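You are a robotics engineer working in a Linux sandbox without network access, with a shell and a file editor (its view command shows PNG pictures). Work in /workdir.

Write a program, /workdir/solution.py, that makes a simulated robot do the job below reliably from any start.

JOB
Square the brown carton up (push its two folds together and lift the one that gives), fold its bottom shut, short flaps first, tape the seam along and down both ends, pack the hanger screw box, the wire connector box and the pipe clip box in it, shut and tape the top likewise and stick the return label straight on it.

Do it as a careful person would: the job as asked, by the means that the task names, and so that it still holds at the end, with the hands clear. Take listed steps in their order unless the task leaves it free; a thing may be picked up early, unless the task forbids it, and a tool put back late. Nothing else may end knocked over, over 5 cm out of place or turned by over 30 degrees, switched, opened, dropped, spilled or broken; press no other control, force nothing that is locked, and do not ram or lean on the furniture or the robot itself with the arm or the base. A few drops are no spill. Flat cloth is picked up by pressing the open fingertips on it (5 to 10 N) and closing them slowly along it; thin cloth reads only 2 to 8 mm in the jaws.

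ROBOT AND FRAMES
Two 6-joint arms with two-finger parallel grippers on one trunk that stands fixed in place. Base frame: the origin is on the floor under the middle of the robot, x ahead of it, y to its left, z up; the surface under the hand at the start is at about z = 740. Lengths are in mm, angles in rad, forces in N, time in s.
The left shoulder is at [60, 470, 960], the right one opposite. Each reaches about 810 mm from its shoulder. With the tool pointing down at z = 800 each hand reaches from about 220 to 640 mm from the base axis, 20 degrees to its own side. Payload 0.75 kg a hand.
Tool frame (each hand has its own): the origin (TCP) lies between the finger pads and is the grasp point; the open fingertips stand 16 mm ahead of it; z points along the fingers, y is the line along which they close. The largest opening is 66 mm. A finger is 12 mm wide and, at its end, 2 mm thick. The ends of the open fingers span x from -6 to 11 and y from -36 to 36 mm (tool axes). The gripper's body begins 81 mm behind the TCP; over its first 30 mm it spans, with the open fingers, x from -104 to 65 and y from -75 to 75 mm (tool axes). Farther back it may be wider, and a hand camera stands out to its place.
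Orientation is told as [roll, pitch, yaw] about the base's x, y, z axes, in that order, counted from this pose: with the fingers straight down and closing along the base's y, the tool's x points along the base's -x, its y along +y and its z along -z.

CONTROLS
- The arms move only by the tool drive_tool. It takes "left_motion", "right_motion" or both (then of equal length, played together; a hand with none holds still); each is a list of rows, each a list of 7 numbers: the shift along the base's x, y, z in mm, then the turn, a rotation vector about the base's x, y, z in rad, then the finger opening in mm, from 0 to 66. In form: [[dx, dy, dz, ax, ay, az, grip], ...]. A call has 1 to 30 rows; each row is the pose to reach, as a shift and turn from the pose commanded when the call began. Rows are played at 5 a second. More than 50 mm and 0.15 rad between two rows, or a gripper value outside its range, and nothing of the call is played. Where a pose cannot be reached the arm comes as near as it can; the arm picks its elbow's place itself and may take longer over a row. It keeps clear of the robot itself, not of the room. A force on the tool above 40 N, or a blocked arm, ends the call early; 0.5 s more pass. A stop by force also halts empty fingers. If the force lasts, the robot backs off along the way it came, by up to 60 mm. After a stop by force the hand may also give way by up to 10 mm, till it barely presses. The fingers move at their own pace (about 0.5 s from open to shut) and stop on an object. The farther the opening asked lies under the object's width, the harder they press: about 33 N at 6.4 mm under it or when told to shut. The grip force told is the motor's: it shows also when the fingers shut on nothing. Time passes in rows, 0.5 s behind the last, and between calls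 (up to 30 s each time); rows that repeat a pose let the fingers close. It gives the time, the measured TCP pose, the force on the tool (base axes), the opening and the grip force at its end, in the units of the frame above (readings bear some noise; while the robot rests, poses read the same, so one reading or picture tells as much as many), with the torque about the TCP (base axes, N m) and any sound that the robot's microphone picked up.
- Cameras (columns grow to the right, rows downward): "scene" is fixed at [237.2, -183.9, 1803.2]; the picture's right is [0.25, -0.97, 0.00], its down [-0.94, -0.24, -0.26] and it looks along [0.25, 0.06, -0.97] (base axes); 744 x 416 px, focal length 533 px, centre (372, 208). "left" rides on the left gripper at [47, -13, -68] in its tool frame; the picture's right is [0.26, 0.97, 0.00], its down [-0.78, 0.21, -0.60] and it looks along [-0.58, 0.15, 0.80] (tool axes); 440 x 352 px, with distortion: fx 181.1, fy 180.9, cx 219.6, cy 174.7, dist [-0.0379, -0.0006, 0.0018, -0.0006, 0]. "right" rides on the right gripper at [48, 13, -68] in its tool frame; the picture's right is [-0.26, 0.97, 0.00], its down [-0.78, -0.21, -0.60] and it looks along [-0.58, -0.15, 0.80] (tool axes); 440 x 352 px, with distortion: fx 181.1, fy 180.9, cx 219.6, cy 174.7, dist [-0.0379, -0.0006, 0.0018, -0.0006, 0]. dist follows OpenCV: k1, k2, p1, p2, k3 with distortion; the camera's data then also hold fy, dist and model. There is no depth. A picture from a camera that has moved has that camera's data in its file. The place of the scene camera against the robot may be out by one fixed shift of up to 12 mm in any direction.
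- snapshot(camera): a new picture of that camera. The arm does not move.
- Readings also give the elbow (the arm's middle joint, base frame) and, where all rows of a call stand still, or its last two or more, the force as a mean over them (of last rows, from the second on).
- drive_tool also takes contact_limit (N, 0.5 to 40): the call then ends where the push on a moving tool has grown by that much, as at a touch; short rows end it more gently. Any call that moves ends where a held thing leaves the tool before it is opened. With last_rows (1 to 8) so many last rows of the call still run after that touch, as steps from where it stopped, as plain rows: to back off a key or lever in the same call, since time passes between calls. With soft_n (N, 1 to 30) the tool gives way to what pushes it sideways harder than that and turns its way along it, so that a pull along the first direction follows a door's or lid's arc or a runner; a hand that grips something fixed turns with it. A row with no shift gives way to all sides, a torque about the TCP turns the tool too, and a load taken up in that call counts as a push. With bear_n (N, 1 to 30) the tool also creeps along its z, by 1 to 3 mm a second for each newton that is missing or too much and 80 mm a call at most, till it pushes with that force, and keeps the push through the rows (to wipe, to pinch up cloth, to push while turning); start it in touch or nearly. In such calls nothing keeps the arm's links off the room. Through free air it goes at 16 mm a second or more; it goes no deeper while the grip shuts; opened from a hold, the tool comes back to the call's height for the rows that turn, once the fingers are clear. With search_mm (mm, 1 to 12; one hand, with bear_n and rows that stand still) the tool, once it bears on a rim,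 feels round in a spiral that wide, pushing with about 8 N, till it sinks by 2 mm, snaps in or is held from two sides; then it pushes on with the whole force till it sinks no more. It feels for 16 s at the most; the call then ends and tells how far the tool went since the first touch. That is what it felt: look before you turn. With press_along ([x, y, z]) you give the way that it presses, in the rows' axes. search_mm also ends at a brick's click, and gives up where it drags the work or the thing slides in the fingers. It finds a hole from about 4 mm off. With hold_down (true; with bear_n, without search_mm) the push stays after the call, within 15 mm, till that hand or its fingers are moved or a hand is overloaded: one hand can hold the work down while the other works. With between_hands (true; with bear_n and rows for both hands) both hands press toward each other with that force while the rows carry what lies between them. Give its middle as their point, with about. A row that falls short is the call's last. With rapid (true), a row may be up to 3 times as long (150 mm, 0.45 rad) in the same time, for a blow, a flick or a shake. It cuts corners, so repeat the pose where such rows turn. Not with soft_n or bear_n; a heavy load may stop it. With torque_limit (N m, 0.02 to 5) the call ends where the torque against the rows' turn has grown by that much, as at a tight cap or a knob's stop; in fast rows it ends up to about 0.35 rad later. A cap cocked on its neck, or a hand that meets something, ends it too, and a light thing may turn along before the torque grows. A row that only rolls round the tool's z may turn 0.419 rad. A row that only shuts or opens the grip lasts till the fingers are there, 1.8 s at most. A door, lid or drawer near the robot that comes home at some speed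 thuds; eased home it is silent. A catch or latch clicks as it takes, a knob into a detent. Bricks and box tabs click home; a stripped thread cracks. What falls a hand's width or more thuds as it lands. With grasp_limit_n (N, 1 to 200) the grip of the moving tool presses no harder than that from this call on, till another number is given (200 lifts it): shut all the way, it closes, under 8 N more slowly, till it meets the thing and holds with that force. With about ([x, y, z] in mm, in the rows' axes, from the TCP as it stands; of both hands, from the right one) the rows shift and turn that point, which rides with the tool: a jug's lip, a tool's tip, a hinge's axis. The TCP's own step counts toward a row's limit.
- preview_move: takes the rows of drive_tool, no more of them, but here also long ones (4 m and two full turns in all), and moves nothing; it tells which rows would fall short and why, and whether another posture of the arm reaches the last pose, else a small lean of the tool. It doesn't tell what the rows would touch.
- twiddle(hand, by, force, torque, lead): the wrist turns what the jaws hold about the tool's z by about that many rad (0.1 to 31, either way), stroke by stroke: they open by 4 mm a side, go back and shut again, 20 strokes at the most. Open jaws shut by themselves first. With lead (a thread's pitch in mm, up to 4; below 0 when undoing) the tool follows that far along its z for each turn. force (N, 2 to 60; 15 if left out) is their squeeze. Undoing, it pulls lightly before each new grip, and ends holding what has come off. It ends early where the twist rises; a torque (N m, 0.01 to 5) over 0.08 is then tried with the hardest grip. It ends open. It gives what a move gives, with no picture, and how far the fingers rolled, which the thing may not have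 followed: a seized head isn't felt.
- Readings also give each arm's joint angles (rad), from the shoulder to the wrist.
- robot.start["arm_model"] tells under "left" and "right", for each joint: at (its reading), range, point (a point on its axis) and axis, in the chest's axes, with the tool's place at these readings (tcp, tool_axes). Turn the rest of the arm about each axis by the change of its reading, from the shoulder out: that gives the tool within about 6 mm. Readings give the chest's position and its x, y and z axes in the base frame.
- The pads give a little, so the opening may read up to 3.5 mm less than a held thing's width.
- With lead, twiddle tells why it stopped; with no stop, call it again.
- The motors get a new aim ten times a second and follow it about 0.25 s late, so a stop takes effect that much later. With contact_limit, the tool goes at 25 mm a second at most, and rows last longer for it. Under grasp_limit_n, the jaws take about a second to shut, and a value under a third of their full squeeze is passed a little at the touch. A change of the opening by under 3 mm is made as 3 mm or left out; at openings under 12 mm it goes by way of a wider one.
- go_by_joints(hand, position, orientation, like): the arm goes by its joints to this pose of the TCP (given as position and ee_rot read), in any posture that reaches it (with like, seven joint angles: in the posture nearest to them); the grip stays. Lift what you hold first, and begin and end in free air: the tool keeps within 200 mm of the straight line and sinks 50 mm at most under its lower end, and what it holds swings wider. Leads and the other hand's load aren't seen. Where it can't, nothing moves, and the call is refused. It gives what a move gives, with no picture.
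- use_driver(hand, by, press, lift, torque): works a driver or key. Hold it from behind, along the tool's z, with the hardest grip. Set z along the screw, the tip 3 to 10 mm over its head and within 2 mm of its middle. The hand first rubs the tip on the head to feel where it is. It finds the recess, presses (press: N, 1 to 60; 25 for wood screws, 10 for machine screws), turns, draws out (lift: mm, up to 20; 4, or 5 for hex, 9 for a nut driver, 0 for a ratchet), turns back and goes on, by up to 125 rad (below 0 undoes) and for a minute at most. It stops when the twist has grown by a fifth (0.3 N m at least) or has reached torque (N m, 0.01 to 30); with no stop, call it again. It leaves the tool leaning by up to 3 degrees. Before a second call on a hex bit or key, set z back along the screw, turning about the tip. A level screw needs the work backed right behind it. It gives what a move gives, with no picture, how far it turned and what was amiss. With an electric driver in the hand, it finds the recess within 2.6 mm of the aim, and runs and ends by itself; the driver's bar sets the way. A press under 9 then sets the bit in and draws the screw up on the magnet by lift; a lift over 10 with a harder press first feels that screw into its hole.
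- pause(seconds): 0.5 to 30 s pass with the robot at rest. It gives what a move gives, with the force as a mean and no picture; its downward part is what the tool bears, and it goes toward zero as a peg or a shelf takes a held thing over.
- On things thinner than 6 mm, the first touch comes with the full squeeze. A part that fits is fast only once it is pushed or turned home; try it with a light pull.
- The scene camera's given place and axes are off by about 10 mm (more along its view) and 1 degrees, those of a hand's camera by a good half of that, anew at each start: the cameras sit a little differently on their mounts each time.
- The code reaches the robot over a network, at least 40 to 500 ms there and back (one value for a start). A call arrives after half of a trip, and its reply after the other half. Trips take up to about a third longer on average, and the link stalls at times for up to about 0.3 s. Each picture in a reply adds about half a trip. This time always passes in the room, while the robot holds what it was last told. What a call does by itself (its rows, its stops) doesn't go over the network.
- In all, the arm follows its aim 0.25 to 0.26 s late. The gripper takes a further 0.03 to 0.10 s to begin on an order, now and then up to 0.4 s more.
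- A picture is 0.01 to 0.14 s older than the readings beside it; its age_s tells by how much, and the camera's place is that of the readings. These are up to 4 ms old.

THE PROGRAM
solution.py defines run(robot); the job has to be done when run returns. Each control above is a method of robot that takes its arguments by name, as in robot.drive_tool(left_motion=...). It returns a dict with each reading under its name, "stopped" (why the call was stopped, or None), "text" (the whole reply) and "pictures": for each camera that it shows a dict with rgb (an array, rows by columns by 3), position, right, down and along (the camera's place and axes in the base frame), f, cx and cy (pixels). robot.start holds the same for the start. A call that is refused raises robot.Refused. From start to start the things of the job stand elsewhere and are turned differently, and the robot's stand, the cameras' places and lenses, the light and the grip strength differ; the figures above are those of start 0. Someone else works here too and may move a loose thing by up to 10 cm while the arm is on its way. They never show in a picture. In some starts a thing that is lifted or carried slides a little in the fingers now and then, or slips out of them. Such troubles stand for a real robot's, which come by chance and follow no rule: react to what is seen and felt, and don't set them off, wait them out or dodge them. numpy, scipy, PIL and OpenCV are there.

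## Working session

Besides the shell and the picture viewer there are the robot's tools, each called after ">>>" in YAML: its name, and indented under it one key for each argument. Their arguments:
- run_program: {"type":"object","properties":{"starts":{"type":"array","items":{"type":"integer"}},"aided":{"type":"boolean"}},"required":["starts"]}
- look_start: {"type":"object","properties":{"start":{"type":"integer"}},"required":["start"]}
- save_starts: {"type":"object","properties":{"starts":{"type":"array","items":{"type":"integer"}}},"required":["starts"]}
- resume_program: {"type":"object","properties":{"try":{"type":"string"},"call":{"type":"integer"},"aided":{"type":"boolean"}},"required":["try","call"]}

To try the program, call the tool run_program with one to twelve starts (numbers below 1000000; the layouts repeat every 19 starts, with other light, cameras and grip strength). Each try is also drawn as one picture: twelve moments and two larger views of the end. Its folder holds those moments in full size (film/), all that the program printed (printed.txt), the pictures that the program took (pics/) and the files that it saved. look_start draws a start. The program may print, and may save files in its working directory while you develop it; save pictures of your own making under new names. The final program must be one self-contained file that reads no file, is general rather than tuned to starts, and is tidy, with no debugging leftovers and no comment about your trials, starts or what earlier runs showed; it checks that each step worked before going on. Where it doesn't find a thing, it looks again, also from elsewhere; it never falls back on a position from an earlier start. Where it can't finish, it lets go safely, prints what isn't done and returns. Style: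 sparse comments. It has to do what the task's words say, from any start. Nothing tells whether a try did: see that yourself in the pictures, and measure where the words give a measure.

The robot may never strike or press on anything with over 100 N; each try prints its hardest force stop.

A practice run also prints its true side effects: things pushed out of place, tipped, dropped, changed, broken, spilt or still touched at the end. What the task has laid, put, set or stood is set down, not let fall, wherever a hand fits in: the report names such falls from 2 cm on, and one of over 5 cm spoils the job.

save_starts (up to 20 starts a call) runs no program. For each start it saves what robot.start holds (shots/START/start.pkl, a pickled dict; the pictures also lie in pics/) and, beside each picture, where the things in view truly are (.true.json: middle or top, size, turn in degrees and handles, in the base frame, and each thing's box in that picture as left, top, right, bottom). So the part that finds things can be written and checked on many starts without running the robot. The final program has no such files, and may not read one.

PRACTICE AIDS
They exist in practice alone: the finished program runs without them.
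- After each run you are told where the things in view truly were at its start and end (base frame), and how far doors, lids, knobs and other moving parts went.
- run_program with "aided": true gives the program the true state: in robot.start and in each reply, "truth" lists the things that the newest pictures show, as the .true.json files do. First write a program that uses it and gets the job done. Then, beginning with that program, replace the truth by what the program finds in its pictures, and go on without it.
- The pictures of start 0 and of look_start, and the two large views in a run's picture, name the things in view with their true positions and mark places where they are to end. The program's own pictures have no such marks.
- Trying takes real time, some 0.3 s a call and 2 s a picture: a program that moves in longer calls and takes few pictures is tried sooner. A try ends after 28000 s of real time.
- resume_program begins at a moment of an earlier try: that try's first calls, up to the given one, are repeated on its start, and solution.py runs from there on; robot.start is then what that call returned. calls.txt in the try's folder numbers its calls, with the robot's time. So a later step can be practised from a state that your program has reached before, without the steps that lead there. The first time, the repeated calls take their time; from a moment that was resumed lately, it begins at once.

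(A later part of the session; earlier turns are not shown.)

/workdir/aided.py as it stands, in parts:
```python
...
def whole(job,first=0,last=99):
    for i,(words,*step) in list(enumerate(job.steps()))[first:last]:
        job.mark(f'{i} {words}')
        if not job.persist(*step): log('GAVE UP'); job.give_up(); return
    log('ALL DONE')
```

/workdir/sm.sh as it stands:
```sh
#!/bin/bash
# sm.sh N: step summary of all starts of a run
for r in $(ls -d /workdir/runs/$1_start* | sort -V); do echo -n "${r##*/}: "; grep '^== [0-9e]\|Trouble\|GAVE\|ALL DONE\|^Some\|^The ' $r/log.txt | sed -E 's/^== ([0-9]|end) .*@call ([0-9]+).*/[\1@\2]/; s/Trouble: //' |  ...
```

>>> resume_program:
  try: "128_start63"
  call: 219
  aided: true

```text
start 63: the program ran to its end; ended at 503 s after 26 calls; force stops 0; side effects: none; picture: runs/133_start63/film.png
truly, at the start (base frame, mm): brown carton middle [380.0, -304.0, 742.0], turned -82.0 degrees; hanger screw box middle [245.0, -114.0, 760.0], turned 113.0 degrees; brown carton inside top [336.0, -310.0, 828.0], turned -82.0 degrees; wire connector box middle [346.0, -65.0, 760.0], turned -73.0 degrees; pipe clip box middle [414.0, 110.0, 758.0], turned -59.0 degrees; return label middle [526.0, -131.0, 815.0], turned -62.0 degrees; brown carton left bottom flap middle [287.0, -281.0, 749.0], turned to 0.0 degrees (shut 90.0, open 0.0); brown carton back wall middle [403.0, -472.0, 752.0], turned to 178.0 degrees (shut 90.0, open 0.0); brown carton left wall middle [376.0, -269.0, 749.0], turned to 2.0 degrees (shut 90.0, open 0.0); brown carton back bottom flap middle [310.0, -484.0, 752.0], turned to 0.0 degrees (shut 90.0, open 0.0); label feeder middle [548.0, -118.0, 777.0], turned -62.0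 degrees; brown carton back top flap middle [496.0, -460.0, 752.0], turned to 0.0 degrees (shut 90.0, open 0.0); brown carton front bottom flap middle [287.0, -316.0, 742.0], turned to 0.0 degrees (shut 90.0, open 0.0); brown carton left top flap middle [465.0, -257.0, 749.0], turned to 0.0 degrees (shut 90.0, open 0.0); brown carton front top flap middle [473.0, -291.0, 742.0], turned to 0.0 degrees (shut 90.0, open 0.0); red tape gun middle [439.0, -676.0, 769.0], turned 13.0 degrees
truly, at the end (base frame, mm): brown carton middle [331.0, 35.0, 876.0], turned -108.0 degrees; hanger screw box middle [440.0, 259.0, 760.0], turned -179.0 degrees; brown carton inside top [414.0, 8.0, 921.0], turned -108.0 degrees; wire connector box middle [263.0, 260.0, 760.0], turned 1.0 degrees; pipe clip box middle [550.0, 215.0, 758.0], turned -89.0 degrees; return label middle [526.0, -131.0, 815.0], turned -62.0 degrees; brown carton left bottom flap middle [453.0, 129.0, 966.0], turned to 1.3 degrees (shut 90.0, open 0.0); red tape gun middle [442.0, -763.0, 769.0], turned 14.0 degrees; brown carton left wall middle [454.0, 130.0, 876.0], turned to 94.0 degrees (shut 90.0, open 0.0)
truly, parts that move: brown carton left bottom flap turns from 90 (shut) to 0 (open) degrees: 0 at the start, 0 to 1.6 on the way, 1.3 at the end; brown carton back wall turns from 90 (shut) to 0 (open) degrees: 178 at the start, 80 to 178 on the way, 86 at the end; brown carton left wall turns from 90 (shut) to 0 (open) degrees: 2 at the start, 2 to 100 on the way, 94 at the end; brown carton back bottom flap turns from 90 (shut) to 0 (open) degrees: 0 at the start, 0 to 0.1 on the way, -0 at the end; brown carton back top flap turns from 90 (shut) to 0 (open) degrees: 0 at the start, 0 to 1.2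 on the way, 1.2 at the end; brown carton front bottom flap turns from 90 (shut) to 0 (open) degrees: 0 at the start, -1.6 to 2.4 on the way, -1.1 at the end; brown carton left top flap turns from 90 (shut) to 0 (open) degrees: 0 at the start, -0.9 to 0 on the way, -0.8 at the end; brown carton front top flap turns from 90 (shut) to 0 (open) degrees: 0 at the start, 0 to 9.3 on the way, 1.3 at the end
```

```bash
cd /workdir; cat runs/133_start63/log.txt | cut -c1-150 | tail -22
```

```text
#224 L(316,-194,848) lag(-7,-14,13) F(-8,12,7) g60 R(286,-531,846) lag(3,-13,5) F(-0,-0,-6) g60
#225 L(317,-213,847) lag(-11,-15,14) F(-10,16,7) g60 R(288,-516,847) lag(1,-8,5) F(4,-7,-8) g60
#226 L(316,-215,848) lag(-10,-12,13) F(-10,16,7) g60 R(289,-512,847) lag(1,-12,5) F(5,-6,-8) g60 bear10 {'left hand out of reach, approached as far as
#227 L(315,-217,848) lag(1,1,-1) F(-9,16,7) g60 R(290,-508,848) lag(-1,-4,-1) F(4,-6,-8) g60 bear10 {'left hand out of reach, approached as far as the
#228 L(313,-218,848) lag(2,1,0) F(-8,16,7) g60 R(291,-505,848) lag(-1,-3,-0) F(4,-6,-8) g60 bear10 {'left hand out of reach, approached as far as the 
#229 L(313,-218,848) lag(-0,0,-0) F(-6,11,5) g60 R(293,-501,848) lag(-1,-4,-0) F(3,-6,-7) g60 bear10 {'left hand out of reach, approached as far as th
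span 252.1 [array([128.2,  -0.5,   0.9]), array([-123.9,    4.2,    0.9])]
#230 L(299,-145,847) lag(-11,-2,24) F(6,2,-12) g61 R(280,-427,873) lag(-22,-0,1) F(8,-19,-9) g59 bear10
#231 L(321,-144,901) lag(-36,-2,22) F(9,7,-10) g60 R(279,-424,888) lag(-18,-1,-2) F(3,-23,-11) g60 bear10
#232 L(326,-145,950) lag(-42,-2,16) F(12,4,-7) g60 R(277,-423,935) lag(-15,-2,-5) F(4,-22,-11) g60 bear10
#233 L(327,-144,983) lag(-42,-3,25) F(2,17,-7) g60 R(273,-421,982) lag(-10,-5,-5) F(-0,-20,-8) g60 bear10
#234 L(344,14,982) lag(-29,-4,6) F(7,12,-5) g60 R(294,-264,989) lag(-19,-4,-3) F(-10,-18,3) g60 bear10
#235 L(346,14,983) lag(-29,-5,4) F(11,11,-8) g60 R(294,-262,989) lag(-13,-6,-2) F(-7,-19,-0) g60 bear10
#236 L(394,169,925) lag(-11,-3,-15) F(-7,11,9) g61 R(357,-110,916) lag(-27,1,-3) F(-6,-12,9) g60 bear10
#237 L(397,165,892) lag(-11,-6,-17) F(2,12,6) g61 R(355,-112,881) lag(-19,-4,-5) F(-4,-12,11) g60 bear8
  standing (308,50,875) 77 moved (-47,20) err (-50,20,-0) l0/1 r0/-2 f0 b0/0 [95.5]
#239 L(396,165,891) lag(-11,-5,-16) F(1,9,7) g61 R(354,-112,881) lag(-17,-4,-6) F(2,-4,4) g60 bear3
#240 L(401,203,886) lag(2,11,-10) F(4,-1,-1) g60 R(353,-150,871) lag(-7,-11,5) F(6,3,-9) g60
#241 L(404,221,1036) lag(-8,3,14) F(1,-1,-7) g60 R(347,-172,1029) lag(10,1,-4) F(-0,-1,-7) g60
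#242 L(291,471,1093) lag(-23,-24,-21) F(7,1,6) g60 R(259,-569,1097) lag(23,-21,7) F(5,-2,3) g60
  standing (418,16,875) 71 moved (110,-33) err ? l0 r0 f0 b0 [94.0]
== end @call 245 pics 42 clock 502 real 88 cpu 4
```

```bash
cd /workdir; cat > cfg.py <<'EOF'
exec(open('/workdir/aided.py').read())
def main(s):
    whole(s,int(s.stepname[0]) if s.stepname[:1].isdigit() else 0)
EOF
rm -rf src_bak_2330; cp -r src src_bak_2330; df -h /workdir | tail -1; du -sh runs
```

```text
/dev/vda        252G  9.2G   72G  12% /
7.7G	runs
```

>>> run_program:
  starts: [76,77,78,79,80,81,82,83,84,85,86,87]
  aided: true

```text
start 76: the program ran to its end; ended at 1653 s after 795 calls; force stops 0; side effects: none; picture: runs/134_start76/film.png
truly, at the start (base frame, mm): brown carton middle [513.0, -283.0, 742.0], turned -90.0 degrees; hanger screw box middle [381.0, 138.0, 760.0], turned -74.0 degrees; brown carton inside top [468.0, -283.0, 828.0], turned -90.0 degrees; wire connector box middle [427.0, -35.0, 760.0], turned -73.0 degrees; pipe clip box middle [330.0, -58.0, 758.0], turned -64.0 degrees; return label middle [630.0, -71.0, 815.0], turned -107.0 degrees; brown carton left bottom flap middle [423.0, -248.0, 749.0], turned to 0.0 degrees (shut 90.0, open 0.0); brown carton front bottom flap middle [419.0, -283.0, 742.0], turned to 0.0 degrees (shut 90.0, open 0.0); brown carton left wall middle [513.0, -248.0, 749.0], turned to 2.0 degrees (shut 90.0, open 0.0); brown carton back bottom flap middle [419.0, -453.0, 752.0], turned to 0.0 degrees (shut 90.0, open 0.0); label feeder middle [655.0, -78.0, 777.0], turned -107.0 degrees; brown carton left top flap middle [603.0, -248.0, 749.0], turned to 0.0 degrees (shut 90.0, open 0.0); brown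 carton back wall middle [513.0, -453.0, 752.0], turned to 178.0 degrees (shut 90.0, open 0.0); brown carton front top flap middle [607.0, -283.0, 742.0], turned to 0.0 degrees (shut 90.0, open 0.0)
truly, at the end (base frame, mm): brown carton middle [496.0, 180.0, 792.0], turned -86.0 degrees; brown carton inside top [409.0, 174.0, 748.0], turned -86.0 degrees; return label middle [365.0, 164.0, 845.0], turned 4.0 degrees; brown carton left top flap middle [405.0, 251.0, 834.0], turned to 97.0 degrees (shut 90.0, open 0.0); brown carton left wall middle [401.0, 293.0, 792.0], turned to 88.2 degrees (shut 90.0, open 0.0); brown carton back top flap middle [366.0, 166.0, 843.0], turned to 90.2 degrees (shut 90.0, open 0.0); brown carton front top flap middle [452.0, 177.0, 843.0], turned to 90.1 degrees (shut 90.0, open 0.0); brown carton back wall middle [323.0, 163.0, 792.0], turned to 91.8 degrees (shut 90.0, open 0.0)
truly, parts that move: brown carton left bottom flap turns from 90 (shut) to 0 (open) degrees: 0 at the start, -0.1 to 162.6 on the way, 89.7 at the end; brown carton front bottom flap turns from 90 (shut) to 0 (open) degrees: 0 at the start, 0 to 90.4 on the way, 90 at the end; brown carton left wall turns from 90 (shut) to 0 (open) degrees: 2 at the start, 2 to 135 on the way, 88.2 at the end; brown carton back bottom flap turns from 90 (shut) to 0 (open) degrees: 0 at the start, 0 to 90.4 on the way, 90 at the end; brown carton left top flap turns from 90 (shut) to 0 (open) degrees: 0 at the start, -0.2 to 162.3 on the way, 97 at the end; brown carton back wall turns from 90 (shut) to 0 (open) degrees: 178 at the start, 45 to 178 on the way, 91.8 at the end; brown carton front top flap turns from 90 (shut) to 0 (open) degrees: 0 at the start, -35.9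 to 90.3 on the way, 90.1 at the end; brown carton back top flap turns from 90 (shut) to 0 (open) degrees: 0 at the start, -1.8 to 90.5 on the way, 90.2 at the end

start 77: the program ran to its end; ended at 1045 s after 550 calls; force stops 0; side effects: none; picture: runs/134_start77/film.png
truly, at the start (base frame, mm): brown carton middle [456.0, -156.0, 742.0], turned -105.0 degrees; hanger screw box middle [340.0, 88.0, 760.0], turned 122.0 degrees; brown carton inside top [413.0, -145.0, 828.0], turned -105.0 degrees; wire connector box middle [513.0, 234.0, 760.0], turned -6.0 degrees; pipe clip box middle [499.0, 110.0, 758.0], turned -128.0 degrees; return label middle [615.0, 89.0, 815.0], turned -76.0 degrees; brown carton left bottom flap middle [378.0, -99.0, 749.0], turned to 0.0 degrees (shut 90.0, open 0.0); brown carton front bottom flap middle [365.0, -132.0, 742.0], turned to 0.0 degrees (shut 90.0, open 0.0); brown carton left wall middle [465.0, -122.0, 749.0], turned to 2.0 degrees (shut 90.0, open 0.0); brown carton back bottom flap middle [322.0, -296.0, 752.0], turned to 0.0 degrees (shut 90.0, open 0.0); brown carton back wall middle [413.0, -320.0, 752.0], turned to 178.0 degrees (shut 90.0, open 0.0); brown carton left top flap middle [552.0, -145.0, 749.0], turned to 0.0 degrees (shut 90.0, open 0.0); brown carton front top flap middle [547.0, -180.0, 742.0], turned to 0.0 degrees (shut 90.0, open 0.0); brown carton back top flap middle [504.0, -344.0, 752.0], turned to 0.0 degrees (shut 90.0, open 0.0); label feeder middle [640.0, 95.0, 777.0], turned -76.0 degrees
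truly, at the end (base frame, mm): brown carton middle [303.0, -6.0, 876.0], turned -93.0 degrees; hanger screw box middle [588.0, 333.0, 760.0], turned -180.0 degrees; brown carton inside top [389.0, -10.0, 921.0], turned -93.0 degrees; wire connector box middle [513.0, 234.0, 760.0], turned -6.0 degrees; pipe clip box middle [469.0, 379.0, 758.0], turned 2.0 degrees; return label middle [615.0, 89.0, 815.0], turned -76.0 degrees; brown carton left wall middle [396.0, 109.0, 876.0], turned to 88.2 degrees (shut 90.0, open 0.0); brown carton left bottom flap middle [392.0, 66.0, 921.0], turned to 93.5 degrees (shut 90.0, open 0.0)
truly, parts that move: brown carton left bottom flap turns from 90 (shut) to 0 (open) degrees: 0 at the start, 0 to 162.7 on the way, 93.5 at the end; brown carton front bottom flap turns from 90 (shut) to 0 (open) degrees: 0 at the start, 0 to 90.4 on the way, 90.4 at the end; brown carton left wall turns from 90 (shut) to 0 (open) degrees: 2 at the start, 2 to 135 on the way, 88.2 at the end; brown carton back bottom flap turns from 90 (shut) to 0 (open) degrees: 0 at the start, 0 to 90.4 on the way, 90.4 at the end; brown carton back wall turns from 90 (shut) to 0 (open) degrees: 178 at the start, 45 to 178 on the way, 91.8 at the end; brown carton left top flap turns from 90 (shut) to 0 (open) degrees: 0 at the start, -0.1 to 0 on the way, -0.1 at the end; brown carton front top flap turns from 90 (shut) to 0 (open) degrees: 0 at the start, -0.6 to 7.5 on the way, 1.4 at the end; brown carton back top flap turns from 90 (shut) to 0 (open) degrees: 0 at the start, -0.2 to 9.1 on the way, 0.5 at the end

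start 78: the program ran to its end; ended at 1534 s after 877 calls; force stops 0; side effects: none; picture: runs/134_start78/film.png
truly, at the start (base frame, mm): brown carton middle [447.0, -212.0, 742.0], turned -95.0 degrees; hanger screw box middle [294.0, -19.0, 760.0], turned 108.0 degrees; brown carton inside top [402.0, -208.0, 828.0], turned -95.0 degrees; wire connector box middle [452.0, 189.0, 760.0], turned 29.0 degrees; pipe clip box middle [400.0, 38.0, 758.0], turned -53.0 degrees; return label middle [582.0, 50.0, 815.0], turned -126.0 degrees; brown carton front bottom flap middle [353.0, -204.0, 742.0], turned to 0.0 degrees (shut 90.0, open 0.0); brown carton left bottom flap middle [360.0, -169.0, 749.0], turned to 0.0 degrees (shut 90.0, open 0.0); brown carton left wall middle [450.0, -177.0, 749.0], turned to 2.0 degrees (shut 90.0, open 0.0); brown carton back wall middle [432.0, -381.0, 752.0], turned to 178.0 degrees (shut 90.0, open 0.0); brown carton back bottom flap middle [339.0, -373.0, 752.0], turned to 0.0 degrees (shut 90.0, open 0.0); brown carton left top flap middle [539.0, -184.0, 749.0], turned to 0.0 degrees (shut 90.0, open 0.0); brown carton front top flap middle [540.0, -220.0, 742.0], turned to 0.0 degrees (shut 90.0, open 0.0); brown carton back top flap middle [526.0, -389.0, 752.0], turned to 0.0 degrees (shut 90.0, open 0.0); label feeder middle [603.0, 35.0, 777.0], turned -126.0 degrees; red tape gun middle [515.0, -616.0, 769.0], turned 20.0 degrees
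truly, at the end (base frame, mm): brown carton middle [487.0, -50.0, 792.0], turned -89.0 degrees; return label middle [356.0, -52.0, 845.0], turned -179.0 degrees; red tape gun middle [512.0, -622.0, 769.0], turned 23.0 degrees
truly, parts that move: brown carton front bottom flap turns from 90 (shut) to 0 (open) degrees: 0 at the start, -0.1 to 90.4 on the way, 90 at the end; brown carton left bottom flap turns from 90 (shut) to 0 (open) degrees: 0 at the start, -0.1 to 162.5 on the way, 89.7 at the end; brown carton left wall turns from 90 (shut) to 0 (open) degrees: 2 at the start, 2 to 135 on the way, 87.8 at the end; brown carton back wall turns from 90 (shut) to 0 (open) degrees: 178 at the start, 45 to 178 on the way, 92.2 at the end; brown carton back bottom flap turns from 90 (shut) to 0 (open) degrees: 0 at the start, 0 to 90.5 on the way, 90 at the end; brown carton left top flap turns from 90 (shut) to 0 (open) degrees: 0 at the start, -1.2 to 130.1 on the way, 89.9 at the end; brown carton front top flap turns from 90 (shut) to 0 (open) degrees: 0 at the start, -40.4 to 90.3 on the way, 90 at the end; brown carton back top flap turns from 90 (shut) to 0 (open) degrees: 0 at the start, -1.7 to 90.3 on the way, 90.2 at the end

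start 79: the program ran to its end; ended at 1571 s after 800 calls; force stops 0; side effects: none; picture: runs/134_start79/film.png
truly, at the start (base frame, mm): hanger screw box middle [370.0, 111.0, 760.0], turned -33.0 degrees; brown carton inside top [516.0, -328.0, 828.0], turned -84.0 degrees; wire connector box middle [438.0, -18.0, 760.0], turned 97.0 degrees; pipe clip box middle [411.0, -131.0, 758.0], turned -9.0 degrees; return label middle [615.0, -61.0, 815.0], turned -94.0 degrees; brown carton left bottom flap middle [467.0, -297.0, 749.0], turned to 0.0 degrees (shut 90.0, open 0.0); brown carton front bottom flap middle [467.0, -333.0, 742.0], turned to 0.0 degrees (shut 90.0, open 0.0); label feeder middle [641.0, -63.0, 777.0], turned -94.0 degrees; brown carton back bottom flap middle [484.0, -502.0, 752.0], turned to 0.0 degrees (shut 90.0, open 0.0); brown carton left wall middle [557.0, -288.0, 749.0], turned to 2.0 degrees (shut 90.0, open 0.0); brown carton back wall middle [577.0, -492.0, 752.0], turned to 178.0 degrees (shut 90.0, open 0.0); brown carton left top flap middle [646.0, -279.0, 749.0], turned to 0.0 degrees (shut 90.0, open 0.0); brown carton front top flap middle [654.0, -314.0, 742.0], turned to 0.0 degrees (shut 90.0, open 0.0); brown carton back top flap middle [671.0, -483.0, 752.0], turned to 0.0 degrees (shut 90.0, open 0.0)
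truly, at the end (base frame, mm): brown carton middle [492.0, 153.0, 792.0], turned -89.0 degrees; brown carton inside top [405.0, 151.0, 748.0], turned -89.0 degrees; return label middle [363.0, 147.0, 845.0], turned 3.0 degrees; brown carton left top flap middle [405.0, 227.0, 834.0], turned to 97.0 degrees (shut 90.0, open 0.0); brown carton left wall middle [403.0, 270.0, 792.0], turned to 87.9 degrees (shut 90.0, open 0.0); brown carton back top flap middle [362.0, 144.0, 843.0], turned to 90.2 degrees (shut 90.0, open 0.0); brown carton front top flap middle [449.0, 152.0, 843.0], turned to 90.1 degrees (shut 90.0, open 0.0); brown carton back wall middle [319.0, 143.0, 792.0], turned to 92.1 degrees (shut 90.0, open 0.0)
truly, parts that move: brown carton left bottom flap turns from 90 (shut) to 0 (open) degrees: 0 at the start, -0.1 to 162.7 on the way, 89.7 at the end; brown carton front bottom flap turns from 90 (shut) to 0 (open) degrees: 0 at the start, -0.6 to 90.4 on the way, 90 at the end; brown carton back bottom flap turns from 90 (shut) to 0 (open) degrees: 0 at the start, 0 to 90.4 on the way, 90 at the end; brown carton left wall turns from 90 (shut) to 0 (open) degrees: 2 at the start, 2 to 132.8 on the way, 87.9 at the end; brown carton back wall turns from 90 (shut) to 0 (open) degrees: 178 at the start, 47.2 to 178 on the way, 92.1 at the end; brown carton left top flap turns from 90 (shut) to 0 (open) degrees: 0 at the start, -0.1 to 162.5 on the way, 97 at the end; brown carton front top flap turns from 90 (shut) to 0 (open) degrees: 0 at the start, -38.9 to 90.3 on the way, 90.1 at the end; brown carton back top flap turns from 90 (shut) to 0 (open) degrees: 0 at the start, -1.5 to 90.5 on the way, 90.2 at the end

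start 80: the program ran to its end; ended at 1769 s after 834 calls; force stops 0; side effects: none; picture: runs/134_start80/film.png
truly, at the start (base frame, mm): brown carton middle [452.0, -375.0, 742.0], turned -93.0 degrees; hanger screw box middle [348.0, 64.0, 760.0], turned 90.0 degrees; brown carton inside top [408.0, -372.0, 828.0], turned -93.0 degrees; wire connector box middle [610.0, -177.0, 760.0], turned 15.0 degrees; pipe clip box middle [464.0, -52.0, 758.0], turned -113.0 degrees; return label middle [587.0, -34.0, 815.0], turned -81.0 degrees; label feeder middle [612.0, -30.0, 777.0], turned -81.0 degrees; brown carton left bottom flap middle [364.0, -335.0, 749.0], turned to 0.0 degrees (shut 90.0, open 0.0); brown carton front bottom flap middle [358.0, -369.0, 742.0], turned to 0.0 degrees (shut 90.0, open 0.0); brown carton left wall middle [454.0, -340.0, 749.0], turned to 2.0 degrees (shut 90.0, open 0.0); brown carton back bottom flap middle [348.0, -539.0, 752.0], turned to 0.0 degrees (shut 90.0, open 0.0); brown carton back wall middle [442.0, -545.0, 752.0], turned to 178.0 degrees (shut 90.0, open 0.0); brown carton left top flap middle [544.0, -345.0, 749.0], turned to 0.0 degrees (shut 90.0, open 0.0); brown carton front top flap middle [546.0, -381.0, 742.0], turned to 0.0 degrees (shut 90.0, open 0.0); brown carton back top flap middle [536.0, -550.0, 752.0], turned to 0.0 degrees (shut 90.0, open 0.0)
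truly, at the end (base frame, mm): brown carton middle [528.0, 178.0, 792.0], turned -90.0 degrees; brown carton inside top [441.0, 178.0, 748.0], turned -90.0 degrees; return label middle [401.0, 175.0, 845.0], turned 0.0 degrees; brown carton left top flap middle [440.0, 256.0, 835.0], turned to 96.1 degrees (shut 90.0, open 0.0); brown carton left wall middle [440.0, 299.0, 792.0], turned to 89.8 degrees (shut 90.0, open 0.0); brown carton back top flap middle [397.0, 177.0, 843.0], turned to 90.1 degrees (shut 90.0, open 0.0); brown carton back wall middle [354.0, 177.0, 792.0], turned to 90.2 degrees (shut 90.0, open 0.0); brown carton front top flap middle [485.0, 178.0, 843.0], turned to 90.0 degrees (shut 90.0, open 0.0)
truly, parts that move: brown carton left bottom flap turns from 90 (shut) to 0 (open) degrees: 0 at the start, -0.2 to 163 on the way, 89.7 at the end; brown carton front bottom flap turns from 90 (shut) to 0 (open) degrees: 0 at the start, -0.1 to 90.7 on the way, 90 at the end; brown carton left wall turns from 90 (shut) to 0 (open) degrees: 2 at the start, 2 to 135 on the way, 89.8 at the end; brown carton back bottom flap turns from 90 (shut) to 0 (open) degrees: 0 at the start, 0 to 90.7 on the way, 90 at the end; brown carton back wall turns from 90 (shut) to 0 (open) degrees: 178 at the start, 45 to 178 on the way, 90.2 at the end; brown carton left top flap turns from 90 (shut) to 0 (open) degrees: 0 at the start, -0.2 to 162 on the way, 96.1 at the end; brown carton front top flap turns from 90 (shut) to 0 (open) degrees: 0 at the start, -40.4 to 90.3 on the way, 90 at the end; brown carton back top flap turns from 90 (shut) to 0 (open) degrees: 0 at the start, -1.4 to 90.7 on the way, 90.1 at the end

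start 81: the program ran to its end; ended at 1844 s after 1019 calls; force stops 0; side effects: none; picture: runs/134_start81/film.png
truly, at the start (base frame, mm): brown carton middle [520.0, -165.0, 742.0], turned -90.0 degrees; hanger screw box middle [398.0, 162.0, 760.0], turned 84.0 degrees; brown carton inside top [475.0, -165.0, 828.0], turned -90.0 degrees; wire connector box middle [503.0, 227.0, 760.0], turned -74.0 degrees; pipe clip box middle [512.0, 92.0, 758.0], turned 139.0 degrees; return label middle [620.0, 80.0, 815.0], turned -90.0 degrees; brown carton left bottom flap middle [430.0, -130.0, 749.0], turned to 0.0 degrees (shut 90.0, open 0.0); brown carton front bottom flap middle [426.0, -165.0, 742.0], turned to 0.0 degrees (shut 90.0, open 0.0); label feeder middle [646.0, 80.0, 777.0], turned -90.0 degrees; brown carton left wall middle [520.0, -130.0, 749.0], turned to 2.0 degrees (shut 90.0, open 0.0); brown carton back bottom flap middle [426.0, -335.0, 752.0], turned to 0.0 degrees (shut 90.0, open 0.0)
truly, at the end (base frame, mm): brown carton middle [524.0, -150.0, 792.0], turned -94.0 degrees; return label middle [393.0, -147.0, 845.0], turned 175.0 degrees; red tape gun middle [538.0, -601.0, 769.0], turned 11.0 degrees
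truly, parts that move: brown carton left bottom flap turns from 90 (shut) to 0 (open) degrees: 0 at the start, -0.1 to 163.1 on the way, 89.7 at the end; brown carton front bottom flap turns from 90 (shut) to 0 (open) degrees: 0 at the start, -0.3 to 90.4 on the way, 90 at the end; brown carton left wall turns from 90 (shut) to 0 (open) degrees: 2 at the start, 2 to 133.6 on the way, 87.7 at the end; brown carton back bottom flap turns from 90 (shut) to 0 (open) degrees: 0 at the start, 0 to 90.5 on the way, 90 at the end; brown carton left top flap turns from 90 (shut) to 0 (open) degrees: 0 at the start, -0.1 to 162.5 on the way, 97.8 at the end; brown carton right bottom flap turns from 90 (shut) to 0 (open) degrees: -0 at the start, -0 to 163 on the way, 89.7 at the end; brown carton right wall turns from 90 (shut) to 0 (open) degrees: 2 at the start, 2 to 133.6 on the way, 87.7 at the end; brown carton back wall turns from 90 (shut) to 0 (open) degrees: 178 at the start, 46.4 to 178 on the way, 92.3 at the end

start 82: the program ran to its end; ended at 762 s after 486 calls; force stops 3, the hardest at 40 N; side effects: none; picture: runs/134_start82/film.png
truly, at the start (base frame, mm): brown carton middle [380.0, -304.0, 742.0], turned -82.0 degrees; hanger screw box middle [245.0, -114.0, 760.0], turned 113.0 degrees; brown carton inside top [336.0, -310.0, 828.0], turned -82.0 degrees; wire connector box middle [346.0, -65.0, 760.0], turned -73.0 degrees; pipe clip box middle [414.0, 110.0, 758.0], turned -59.0 degrees; return label middle [526.0, -131.0, 815.0], turned -62.0 degrees; brown carton back wall middle [403.0, -472.0, 752.0], turned to 178.0 degrees (shut 90.0, open 0.0); brown carton back bottom flap middle [310.0, -484.0, 752.0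], turned to 0.0 degrees (shut 90.0, open 0.0); brown carton back top flap middle [496.0, -460.0, 752.0], turned to 0.0 degrees (shut 90.0, open 0.0); brown carton left wall middle [376.0, -269.0, 749.0], turned to 2.0 degrees (shut 90.0, open 0.0); brown carton front bottom flap middle [287.0, -316.0, 742.0], turned to 0.0 degrees (shut 90.0, open 0.0); brown carton front top flap middle [473.0, -291.0, 742.0], turned to 0.0 degrees (shut 90.0, open 0.0); brown carton left bottom flap middle [287.0, -281.0, 749.0], turned to 0.0 degrees (shut 90.0, open 0.0); brown carton left top flap middle [465.0, -257.0, 749.0], turned to 0.0 degrees (shut 90.0, open 0.0); red tape gun middle [439.0, -676.0, 769.0], turned 13.0 degrees; label feeder middle [548.0, -118.0, 777.0], turned -62.0 degrees
truly, at the end (base frame, mm): brown carton middle [262.0, 92.0, 876.0], turned -104.0 degrees; hanger screw box middle [624.0, 261.0, 760.0], turned -179.0 degrees; brown carton inside top [346.0, 71.0, 921.0], turned -104.0 degrees; wire connector box middle [277.0, 262.0, 760.0], turned 1.0 degrees; pipe clip box middle [502.0, 263.0, 758.0], turned 1.0 degrees; return label middle [526.0, -131.0, 815.0], turned -62.0 degrees; red tape gun middle [348.0, -538.0, 789.0], turned 52.0 degrees; brown carton left wall middle [374.0, 187.0, 876.0], turned to 88.1 degrees (shut 90.0, open 0.0); brown carton left bottom flap middle [363.0, 146.0, 921.0], turned to 93.1 degrees (shut 90.0, open 0.0); brown carton front bottom flap middle [304.0, 82.0, 927.0], turned to 90.4 degrees (shut 90.0, open 0.0); brown carton left top flap middle [374.0, 187.0, 787.0], turned to 0.7 degrees (shut 90.0, open 0.0)
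truly, parts that move: brown carton back wall turns from 90 (shut) to 0 (open) degrees: 178 at the start, 45 to 178 on the way, 91.9 at the end; brown carton back bottom flap turns from 90 (shut) to 0 (open) degrees: 0 at the start, 0 to 90.4 on the way, 90.4 at the end; brown carton back top flap turns from 90 (shut) to 0 (open) degrees: 0 at the start, -1.3 to 13.3 on the way, 1 at the end; brown carton left wall turns from 90 (shut) to 0 (open) degrees: 2 at the start, 2 to 135 on the way, 88.1 at the end; brown carton front bottom flap turns from 90 (shut) to 0 (open) degrees: 0 at the start, -0.3 to 90.4 on the way, 90.4 at the end; brown carton front top flap turns from 90 (shut) to 0 (open) degrees: 0 at the start, -1.4 to 14.5 on the way, 1.4 at the end; brown carton left bottom flap turns from 90 (shut) to 0 (open) degrees: 0 at the start, -0.2 to 162.5 on the way, 93.1 at the end; brown carton left top flap turns from 90 (shut) to 0 (open) degrees: 0 at the start, -0.2 to 0.8 on the way, 0.7 at the end

start 83: the program ran to its end; ended at 1651 s after 963 calls; force stops 0; side effects: none; picture: runs/134_start83/film.png
truly, at the start (base frame, mm): hanger screw box middle [321.0, -33.0, 760.0], turned 163.0 degrees; brown carton inside top [448.0, -401.0, 828.0], turned -72.0 degrees; wire connector box middle [477.0, 54.0, 760.0], turned 143.0 degrees; pipe clip box middle [315.0, -216.0, 758.0], turned 151.0 degrees; return label middle [558.0, -148.0, 815.0], turned -107.0 degrees; brown carton left bottom flap middle [394.0, -382.0, 749.0], turned to 0.0 degrees (shut 90.0, open 0.0); brown carton front bottom flap middle [401.0, -416.0, 742.0], turned to 0.0 degrees (shut 90.0, open 0.0); brown carton left wall middle [479.0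, -353.0, 749.0], turned to 2.0 degrees (shut 90.0, open 0.0); brown carton back bottom flap middle [455.0, -578.0, 752.0], turned to 0.0 degrees (shut 90.0, open 0.0); label feeder middle [583.0, -156.0, 777.0], turned -107.0 degrees; brown carton back wall middle [544.0, -548.0, 752.0], turned to 178.0 degrees (shut 90.0, open 0.0); brown carton left top flap middle [564.0, -325.0, 749.0], turned to 0.0 degrees (shut 90.0, open 0.0); brown carton front top flap middle [579.0, -357.0, 742.0], turned to 0.0 degrees (shut 90.0, open 0.0)
truly, at the end (base frame, mm): brown carton middle [445.0, 101.0, 792.0], turned -91.0 degrees; brown carton inside top [358.0, 102.0, 748.0], turned -91.0 degrees; return label middle [315.0, 104.0, 845.0], turned 0.0 degrees; brown carton left top flap middle [360.0, 179.0, 835.0], turned to 95.6 degrees (shut 90.0, open 0.0); brown carton left wall middle [359.0, 222.0, 792.0], turned to 88.4 degrees (shut 90.0, open 0.0); brown carton back top flap middle [314.0, 98.0, 843.0], turned to 90.2 degrees (shut 90.0, open 0.0)
truly, parts that move: brown carton left bottom flap turns from 90 (shut) to 0 (open) degrees: 0 at the start, 0 to 162.7 on the way, 89.7 at the end; brown carton front bottom flap turns from 90 (shut) to 0 (open) degrees: 0 at the start, -0.2 to 90.4 on the way, 90 at the end; brown carton left wall turns from 90 (shut) to 0 (open) degrees: 2 at the start, 2 to 135 on the way, 88.4 at the end; brown carton back bottom flap turns from 90 (shut) to 0 (open) degrees: 0 at the start, 0 to 90.5 on the way, 90 at the end; brown carton back wall turns from 90 (shut) to 0 (open) degrees: 178 at the start, 45 to 178 on the way, 91.6 at the end; brown carton left top flap turns from 90 (shut) to 0 (open) degrees: 0 at the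 start, 0 to 162 on the way, 95.6 at the end; brown carton front top flap turns from 90 (shut) to 0 (open) degrees: 0 at the start, -44.2 to 90.3 on the way, 90.1 at the end; brown carton back top flap turns from 90 (shut) to 0 (open) degrees: 0 at the start, -2.5 to 90.5 on the way, 90.2 at the end

start 84: the program ran to its end; ended at 2618 s after 874 calls; force stops 0; side effects: none; picture: runs/134_start84/film.png
truly, at the start (base frame, mm): brown carton middle [449.0, -309.0, 742.0], turned -79.0 degrees; hanger screw box middle [378.0, 168.0, 760.0], turned -101.0 degrees; brown carton inside top [405.0, -318.0, 828.0], turned -79.0 degrees; wire connector box middle [445.0, 16.0, 760.0], turned -90.0 degrees; pipe clip box middle [391.0, -130.0, 758.0], turned -4.0 degrees; return label middle [531.0, -9.0, 815.0], turned -96.0 degrees; brown carton left bottom flap middle [353.0, -292.0, 749.0], turned to 0.0 degrees (shut 90.0, open 0.0); brown carton front bottom flap middle [357.0, -327.0, 742.0], turned to 0.0 degrees (shut 90.0, open 0.0); brown carton left wall middle [442.0, -274.0, 749.0], turned to 2.0 degrees (shut 90.0, open 0.0); label feeder middle [557.0, -11.0, 777.0], turned -96.0 degrees; brown carton back bottom flap middle [390.0, -494.0, 752.0], turned to 0.0 degrees (shut 90.0, open 0.0); brown carton back wall middle [482.0, -475.0, 752.0], turned to 178.0 degrees (shut 90.0, open 0.0); brown carton left top flap middle [530.0, -256.0, 749.0], turned to 0.0 degrees (shut 90.0, open 0.0); brown carton right bottom flap middle [401.0, -527.0, 745.0], turned to -0.0 degrees (shut 90.0, open 0.0); brown carton front top flap middle [541.0, -290.0, 742.0], turned to 0.0 degrees (shut 90.0, open 0.0); brown carton right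 wall middle [489.0, -510.0, 745.0], turned to 2.0 degrees (shut 90.0, open 0.0)
truly, at the end (base frame, mm): brown carton middle [449.0, -309.0, 742.0], turned -79.0 degrees; hanger screw box middle [522.0, 308.0, 760.0], turned -1.0 degrees; brown carton inside top [405.0, -318.0, 828.0], turned -79.0 degrees; wire connector box middle [403.0, 304.0, 760.0], turned 0.0 degrees; pipe clip box middle [366.0, 8.0, 758.0], turned 90.0 degrees; return label middle [531.0, -9.0, 815.0], turned -96.0 degrees; brown carton back bottom flap middle [390.0, -494.0, 752.0], turned to 0.0 degrees (shut 90.0, open 0.0); brown carton right bottom flap middle [401.0, -527.0, 745.0], turned to -0.0 degrees (shut 90.0, open 0.0); brown carton back wall middle [482.0, -475.0, 752.0], turned to 178.0 degrees (shut 90.0, open 0.0); brown carton right wall middle [489.0, -510.0, 745.0], turned to 2.0 degrees (shut 90.0, open 0.0); brown carton front bottom flap middle [357.0, -327.0, 742.0], turned to 0.0 degrees (shut 90.0, open 0.0); brown carton left bottom flap middle [353.0, -292.0, 749.0], turned to 0.0 degrees (shut 90.0, open 0.0)
truly, parts that move: brown carton left bottom flap turns from 90 (shut) to 0 (open) degrees: 0 at the start, 0 to 0 on the way, 0 at the end; brown carton front bottom flap turns from 90 (shut) to 0 (open) degrees: 0 at the start, 0 to 0 on the way, 0 at the end; brown carton left wall turns from 90 (shut) to 0 (open) degrees: 2 at the start, 2 to 2 on the way, 2 at the end; brown carton back bottom flap turns from 90 (shut) to 0 (open) degrees: 0 at the start, 0 to 0 on the way, 0 at the end; brown carton back wall turns from 90 (shut) to 0 (open) degrees: 178 at the start, 178 to 178 on the way, 178 at the end; brown carton left top flap turns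 from 90 (shut) to 0 (open) degrees: 0 at the start, 0 to 0 on the way, 0 at the end; brown carton right bottom flap turns from 90 (shut) to 0 (open) degrees: -0 at the start, -0 to -0 on the way, -0 at the end; brown carton front top flap turns from 90 (shut) to 0 (open) degrees: 0 at the start, 0 to 0 on the way, 0 at the end

start 85: the program ran to its end; ended at 1304 s after 745 calls; force stops 0; side effects: none; picture: runs/134_start85/film.png
truly, at the start (base frame, mm): brown carton middle [460.0, -228.0, 742.0], turned -86.0 degrees; hanger screw box middle [366.0, 9.0, 760.0], turned 63.0 degrees; brown carton inside top [416.0, -232.0, 828.0], turned -86.0 degrees; wire connector box middle [389.0, 156.0, 760.0], turned 180.0 degrees; pipe clip box middle [484.0, -45.0, 758.0], turned -179.0 degrees; return label middle [559.0, 74.0, 815.0], turned -88.0 degrees; brown carton left bottom flap middle [368.0, -200.0, 749.0], turned to 0.0 degrees (shut 90.0, open 0.0); brown carton front bottom flap middle [366.0, -235.0, 742.0], turned to 0.0 degrees (shut 90.0, open 0.0); brown carton left wall middle [457.0, -193.0, 749.0], turned to 2.0 degrees (shut 90.0, open 0.0); brown carton back bottom flap middle [379.0, -405.0, 752.0], turned to 0.0 degrees (shut 90.0, open 0.0); label feeder middle [585.0, 75.0, 777.0], turned -88.0 degrees; brown carton back wall middle [473.0, -398.0, 752.0], turned to 178.0 degrees (shut 90.0, open 0.0); brown carton left top flap middle [547.0, -187.0, 749.0], turned to 0.0 degrees (shut 90.0, open 0.0); brown carton front top flap middle [554.0, -221.0, 742.0], turned to 0.0 degrees (shut 90.0, open 0.0); brown carton back top flap middle [566.0, -391.0, 752.0], turned to 0.0 degrees (shut 90.0, open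 0.0)
truly, at the end (base frame, mm): brown carton middle [471.0, -2.0, 792.0], turned -90.0 degrees; hanger screw box middle [391.0, -42.0, 807.0], turned 90.0 degrees; pipe clip box middle [392.0, 11.0, 764.0], turned 90.0 degrees; return label middle [559.0, 74.0, 815.0], turned -88.0 degrees
truly, parts that move: brown carton left bottom flap turns from 90 (shut) to 0 (open) degrees: 0 at the start, -0.1 to 162.5 on the way, 89.7 at the end; brown carton front bottom flap turns from 90 (shut) to 0 (open) degrees: 0 at the start, -1.9 to 90.5 on the way, 90 at the end; brown carton left wall turns from 90 (shut) to 0 (open) degrees: 2 at the start, 2 to 134.3 on the way, 90.7 at the end; brown carton back bottom flap turns from 90 (shut) to 0 (open) degrees: 0 at the start, -1.7 to 90.6 on the way, 90 at the end; brown carton back wall turns from 90 (shut) to 0 (open) degrees: 178 at the start, 45.7 to 178 on the way, 89.3 at the end; brown carton left top flap turns from 90 (shut) to 0 (open) degrees: 0 at the start, -0.1 to 162.5 on the way, 96.5 at the end; brown carton front top flap turns from 90 (shut) to 0 (open) degrees: 0 at the start, -41.4 to 90.3 on the way, 52.4 at the end; brown carton back top flap turns from 90 (shut) to 0 (open) degrees: 0 at the start, -1.2 to 90.6 on the way, 53.3 at the end

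start 86: the program ran to its end; ended at 1552 s after 797 calls; force stops 0; side effects: none; picture: runs/134_start86/film.png
truly, at the start (base frame, mm): hanger screw box middle [381.0, 8.0, 760.0], turned 58.0 degrees; brown carton inside top [511.0, -248.0, 828.0], turned -95.0 degrees; wire connector box middle [390.0, 151.0, 760.0], turned 118.0 degrees; pipe clip box middle [364.0, -146.0, 758.0], turned -3.0 degrees; return label middle [576.0, 27.0, 815.0], turned -110.0 degrees; brown carton front bottom flap middle [462.0, -244.0, 742.0], turned to 0.0 degrees (shut 90.0, open 0.0); brown carton left bottom flap middle [469.0, -210.0, 749.0], turned to 0.0 degrees (shut 90.0, open 0.0); brown carton back bottom flap middle [448.0, -414.0, 752.0], turned to 0.0 degrees (shut 90.0, open 0.0); brown carton left wall middle [559.0, -217.0, 749.0], turned to 2.0 degrees (shut 90.0, open 0.0); brown carton back wall middle [542.0, -421.0, 752.0], turned to 178.0 degrees (shut 90.0, open 0.0); label feeder middle [600.0, 18.0, 777.0], turned -110.0 degrees; brown carton left top flap middle [648.0, -224.0, 749.0], turned to 0.0 degrees (shut 90.0, open 0.0); brown carton front top flap middle [649.0, -260.0, 742.0], turned to 0.0 degrees (shut 90.0, open 0.0); brown carton back top flap middle [635.0, -429.0, 752.0], turned to 0.0 degrees (shut 90.0, open 0.0); red tape gun middle [512.0, -641.0, 769.0], turned 27.0 degrees
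truly, at the end (base frame, mm): hanger screw box middle [386.0, -36.0, 807.0], turned 88.0 degrees; pipe clip box middle [393.0, 17.0, 764.0], turned 88.0 degrees; return label middle [576.0, 27.0, 815.0], turned -110.0 degrees
truly, parts that move: brown carton front bottom flap turns from 90 (shut) to 0 (open) degrees: 0 at the start, 0 to 90.5 on the way, 90 at the end; brown carton left bottom flap turns from 90 (shut) to 0 (open) degrees: 0 at the start, -0.1 to 162.8 on the way, 89.7 at the end; brown carton back bottom flap turns from 90 (shut) to 0 (open) degrees: 0 at the start, 0 to 90.6 on the way, 90 at the end; brown carton left wall turns from 90 (shut) to 0 (open) degrees: 2 at the start, 2 to 135 on the way, 88 at the end; brown carton back wall turns from 90 (shut) to 0 (open) degrees: 178 at the start, 45 to 178 on the way, 92 at the end; brown carton left top flap turns from 90 (shut) to 0 (open) degrees: 0 at the start, -1.1 to 130.1 on the way, 90 at the end; brown carton front top flap turns from 90 (shut) to 0 (open) degrees: 0 at the start, -42.8 to 90.3 on the way, 53.3 at the end; brown carton back top flap turns from 90 (shut) to 0 (open) degrees: 0 at the start, -1.8 to 90.3 on the way, 52.9 at the end

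start 87: the program ran to its end; ended at 1575 s after 750 calls; force stops 0; side effects: none; picture: runs/134_start87/film.png
truly, at the start (base frame, mm): brown carton middle [451.0, -206.0, 742.0], turned -83.0 degrees; hanger screw box middle [375.0, 135.0, 760.0], turned -91.0 degrees; brown carton inside top [407.0, -211.0, 828.0], turned -83.0 degrees; wire connector box middle [500.0, 114.0, 760.0], turned -157.0 degrees; pipe clip box middle [458.0, -4.0, 758.0], turned 168.0 degrees; return label middle [652.0, 80.0, 815.0], turned -107.0 degrees; brown carton left bottom flap middle [358.0, -182.0, 749.0], turned to 0.0 degrees (shut 90.0, open 0.0); brown carton front bottom flap middle [358.0, -218.0, 742.0], turned to 0.0 degrees (shut 90.0, open 0.0); brown carton left wall middle [447.0, -171.0, 749.0], turned to 2.0 degrees (shut 90.0, open 0.0); brown carton back bottom flap middle [380.0, -386.0, 752.0], turned to 0.0 degrees (shut 90.0, open 0.0); brown carton back wall middle [473.0, -374.0, 752.0], turned to 178.0 degrees (shut 90.0, open 0.0); brown carton left top flap middle [536.0, -159.0, 749.0], turned to 0.0 degrees (shut 90.0, open 0.0); brown carton front top flap middle [544.0, -194.0, 742.0], turned to 0.0 degrees (shut 90.0, open 0.0); brown carton back top flap middle [566.0, -362.0, 752.0], turned to 0.0 degrees (shut 90.0, open 0.0); label feeder middle [677.0, 73.0, 777.0], turned -107.0 degrees
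truly, at the end (base frame, mm): brown carton middle [515.0, -110.0, 792.0], turned -90.0 degrees; return label middle [392.0, -110.0, 845.0], turned -177.0 degrees; red tape gun middle [536.0, -625.0, 769.0], turned -9.0 degrees
truly, parts that move: brown carton left bottom flap turns from 90 (shut) to 0 (open) degrees: 0 at the start, -0.1 to 162.5 on the way, 89.7 at the end; brown carton front bottom flap turns from 90 (shut) to 0 (open) degrees: 0 at the start, -1.3 to 90.6 on the way, 90 at the end; brown carton left wall turns from 90 (shut) to 0 (open) degrees: 2 at the start, 2 to 135 on the way, 90.3 at the end; brown carton back bottom flap turns from 90 (shut) to 0 (open) degrees: 0 at the start, -1.3 to 90.6 on the way, 90 at the end; brown carton back wall turns from 90 (shut) to 0 (open) degrees: 178 at the start, 45 to 178 on the way, 89.7 at the end; brown carton left top flap turns from 90 (shut) to 0 (open) degrees: 0 at the start, -0.2 to 163 on the way, 97.2 at the end; brown carton front top flap turns from 90 (shut) to 0 (open) degrees: 0 at the start, -37.1 to 90.3 on the way, 90.2 at the end; brown carton back top flap turns from 90 (shut) to 0 (open) degrees: 0 at the start, -1.7 to 90.7 on the way, 90.2 at the end
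```

```bash
cd /workdir; ./sm.sh 134 700
```

```text
134_start76: [0@0] [1@94] [2@165] [3@367] [4@387] [5@409] [6@430] [7@503] [8@524] [9@716] ALL DONE [end@795] 

134_start77: [0@0] [1@94] [2@176] the tape gun is not to be seen. the tape gun is not to be seen. the tape gun is not to be seen. the tape gun is not to be seen. the tape gun is not to be seen. the tape gun is not to be seen. GAVE UP [end@550] 

134_start78: [0@0] [1@95] the fold did not give. [2@254] [3@461] [4@481] [5@503] [6@523] [7@545] [8@566] [9@764] ALL DONE [end@877] 

134_start79: [0@0] [1@126] [2@197] [3@394] [4@414] [5@436] [6@457] [7@478] the hanger screw box slipped from the fingers. [8@516] [9@718] ALL DONE [end@800] 

134_start80: [0@0] [1@105] [2@207] [3@405] [4@425] [5@447] [6@468] [7@489] [8@510] [9@708] ALL DONE [end@834] 

134_start81: [0@0] [1@60] [2@131] the carton is not where it stood. [3@351] [4@373] [5@395] [6@416] the pipe clip box could not be picked up. the pipe clip box could not be picked up. the pipe clip box could not be picked up. the pipe clip box could not be picked up. the pipe clip box could not be picked up. [7@723] [8@743] [9@939] ALL DONE [end@1019] 

134_start82: [0@0] an arm was stopped on its way. [1@123] [2@258] an arm was stopped on its way. an arm was stopped on its way. an arm was stopped on its way. an arm was stopped on its way. an arm was stopped on its way. an arm was stopped on its way. GAVE UP an arm was stopped on its way. an arm was stopped on its way. an arm was stopped on its way. an arm was stopped on its way. an arm was stopped on its way. an arm was stopped on its way. [end@486] 

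134_start83: [0@0] [1@92] [2@208] the tape does not take. some of the seam is bare. [3@585] [4@605] [5@627] [6@647] [7@669] [8@688] [9@882] ALL DONE [end@963] 

134_start84: [0@0] the pipe clip box could not be picked up. the pipe clip box could not be picked up. the pipe clip box could not be picked up. the pipe clip box could not be picked up. the pipe clip box could not be picked up. the pipe clip box could not be picked up. GAVE UP [end@874] 

134_start85: [0@0] an arm was stopped on its way. [1@107] [2@180] an arm was stopped on its way. [3@374] [4@394] [5@416] [6@437] [7@459] [8@478] the tape gun is not to be seen. the tape gun is not to be seen. the tape gun is not to be seen. the tape gun is not to be seen. the tape gun is not to be seen. the tape gun is not to be seen. GAVE UP [end@745] 

134_start86: [0@0] [1@106] [2@177] the tape gun is not to be seen. [3@404] [4@426] [5@448] [6@469] [7@491] [8@511] the tape gun is not to be seen. the tape gun is not to be seen. the tape gun is not to be seen. the tape gun is not to be seen. the tape gun is not to be seen. the tape gun is not to be seen. GAVE UP [end@797] 

134_start87: [0@0] [1@93] [2@164] [3@361] [4@381] [5@402] [6@423] [7@449] [8@470] [9@665] ALL DONE [end@750] 
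```

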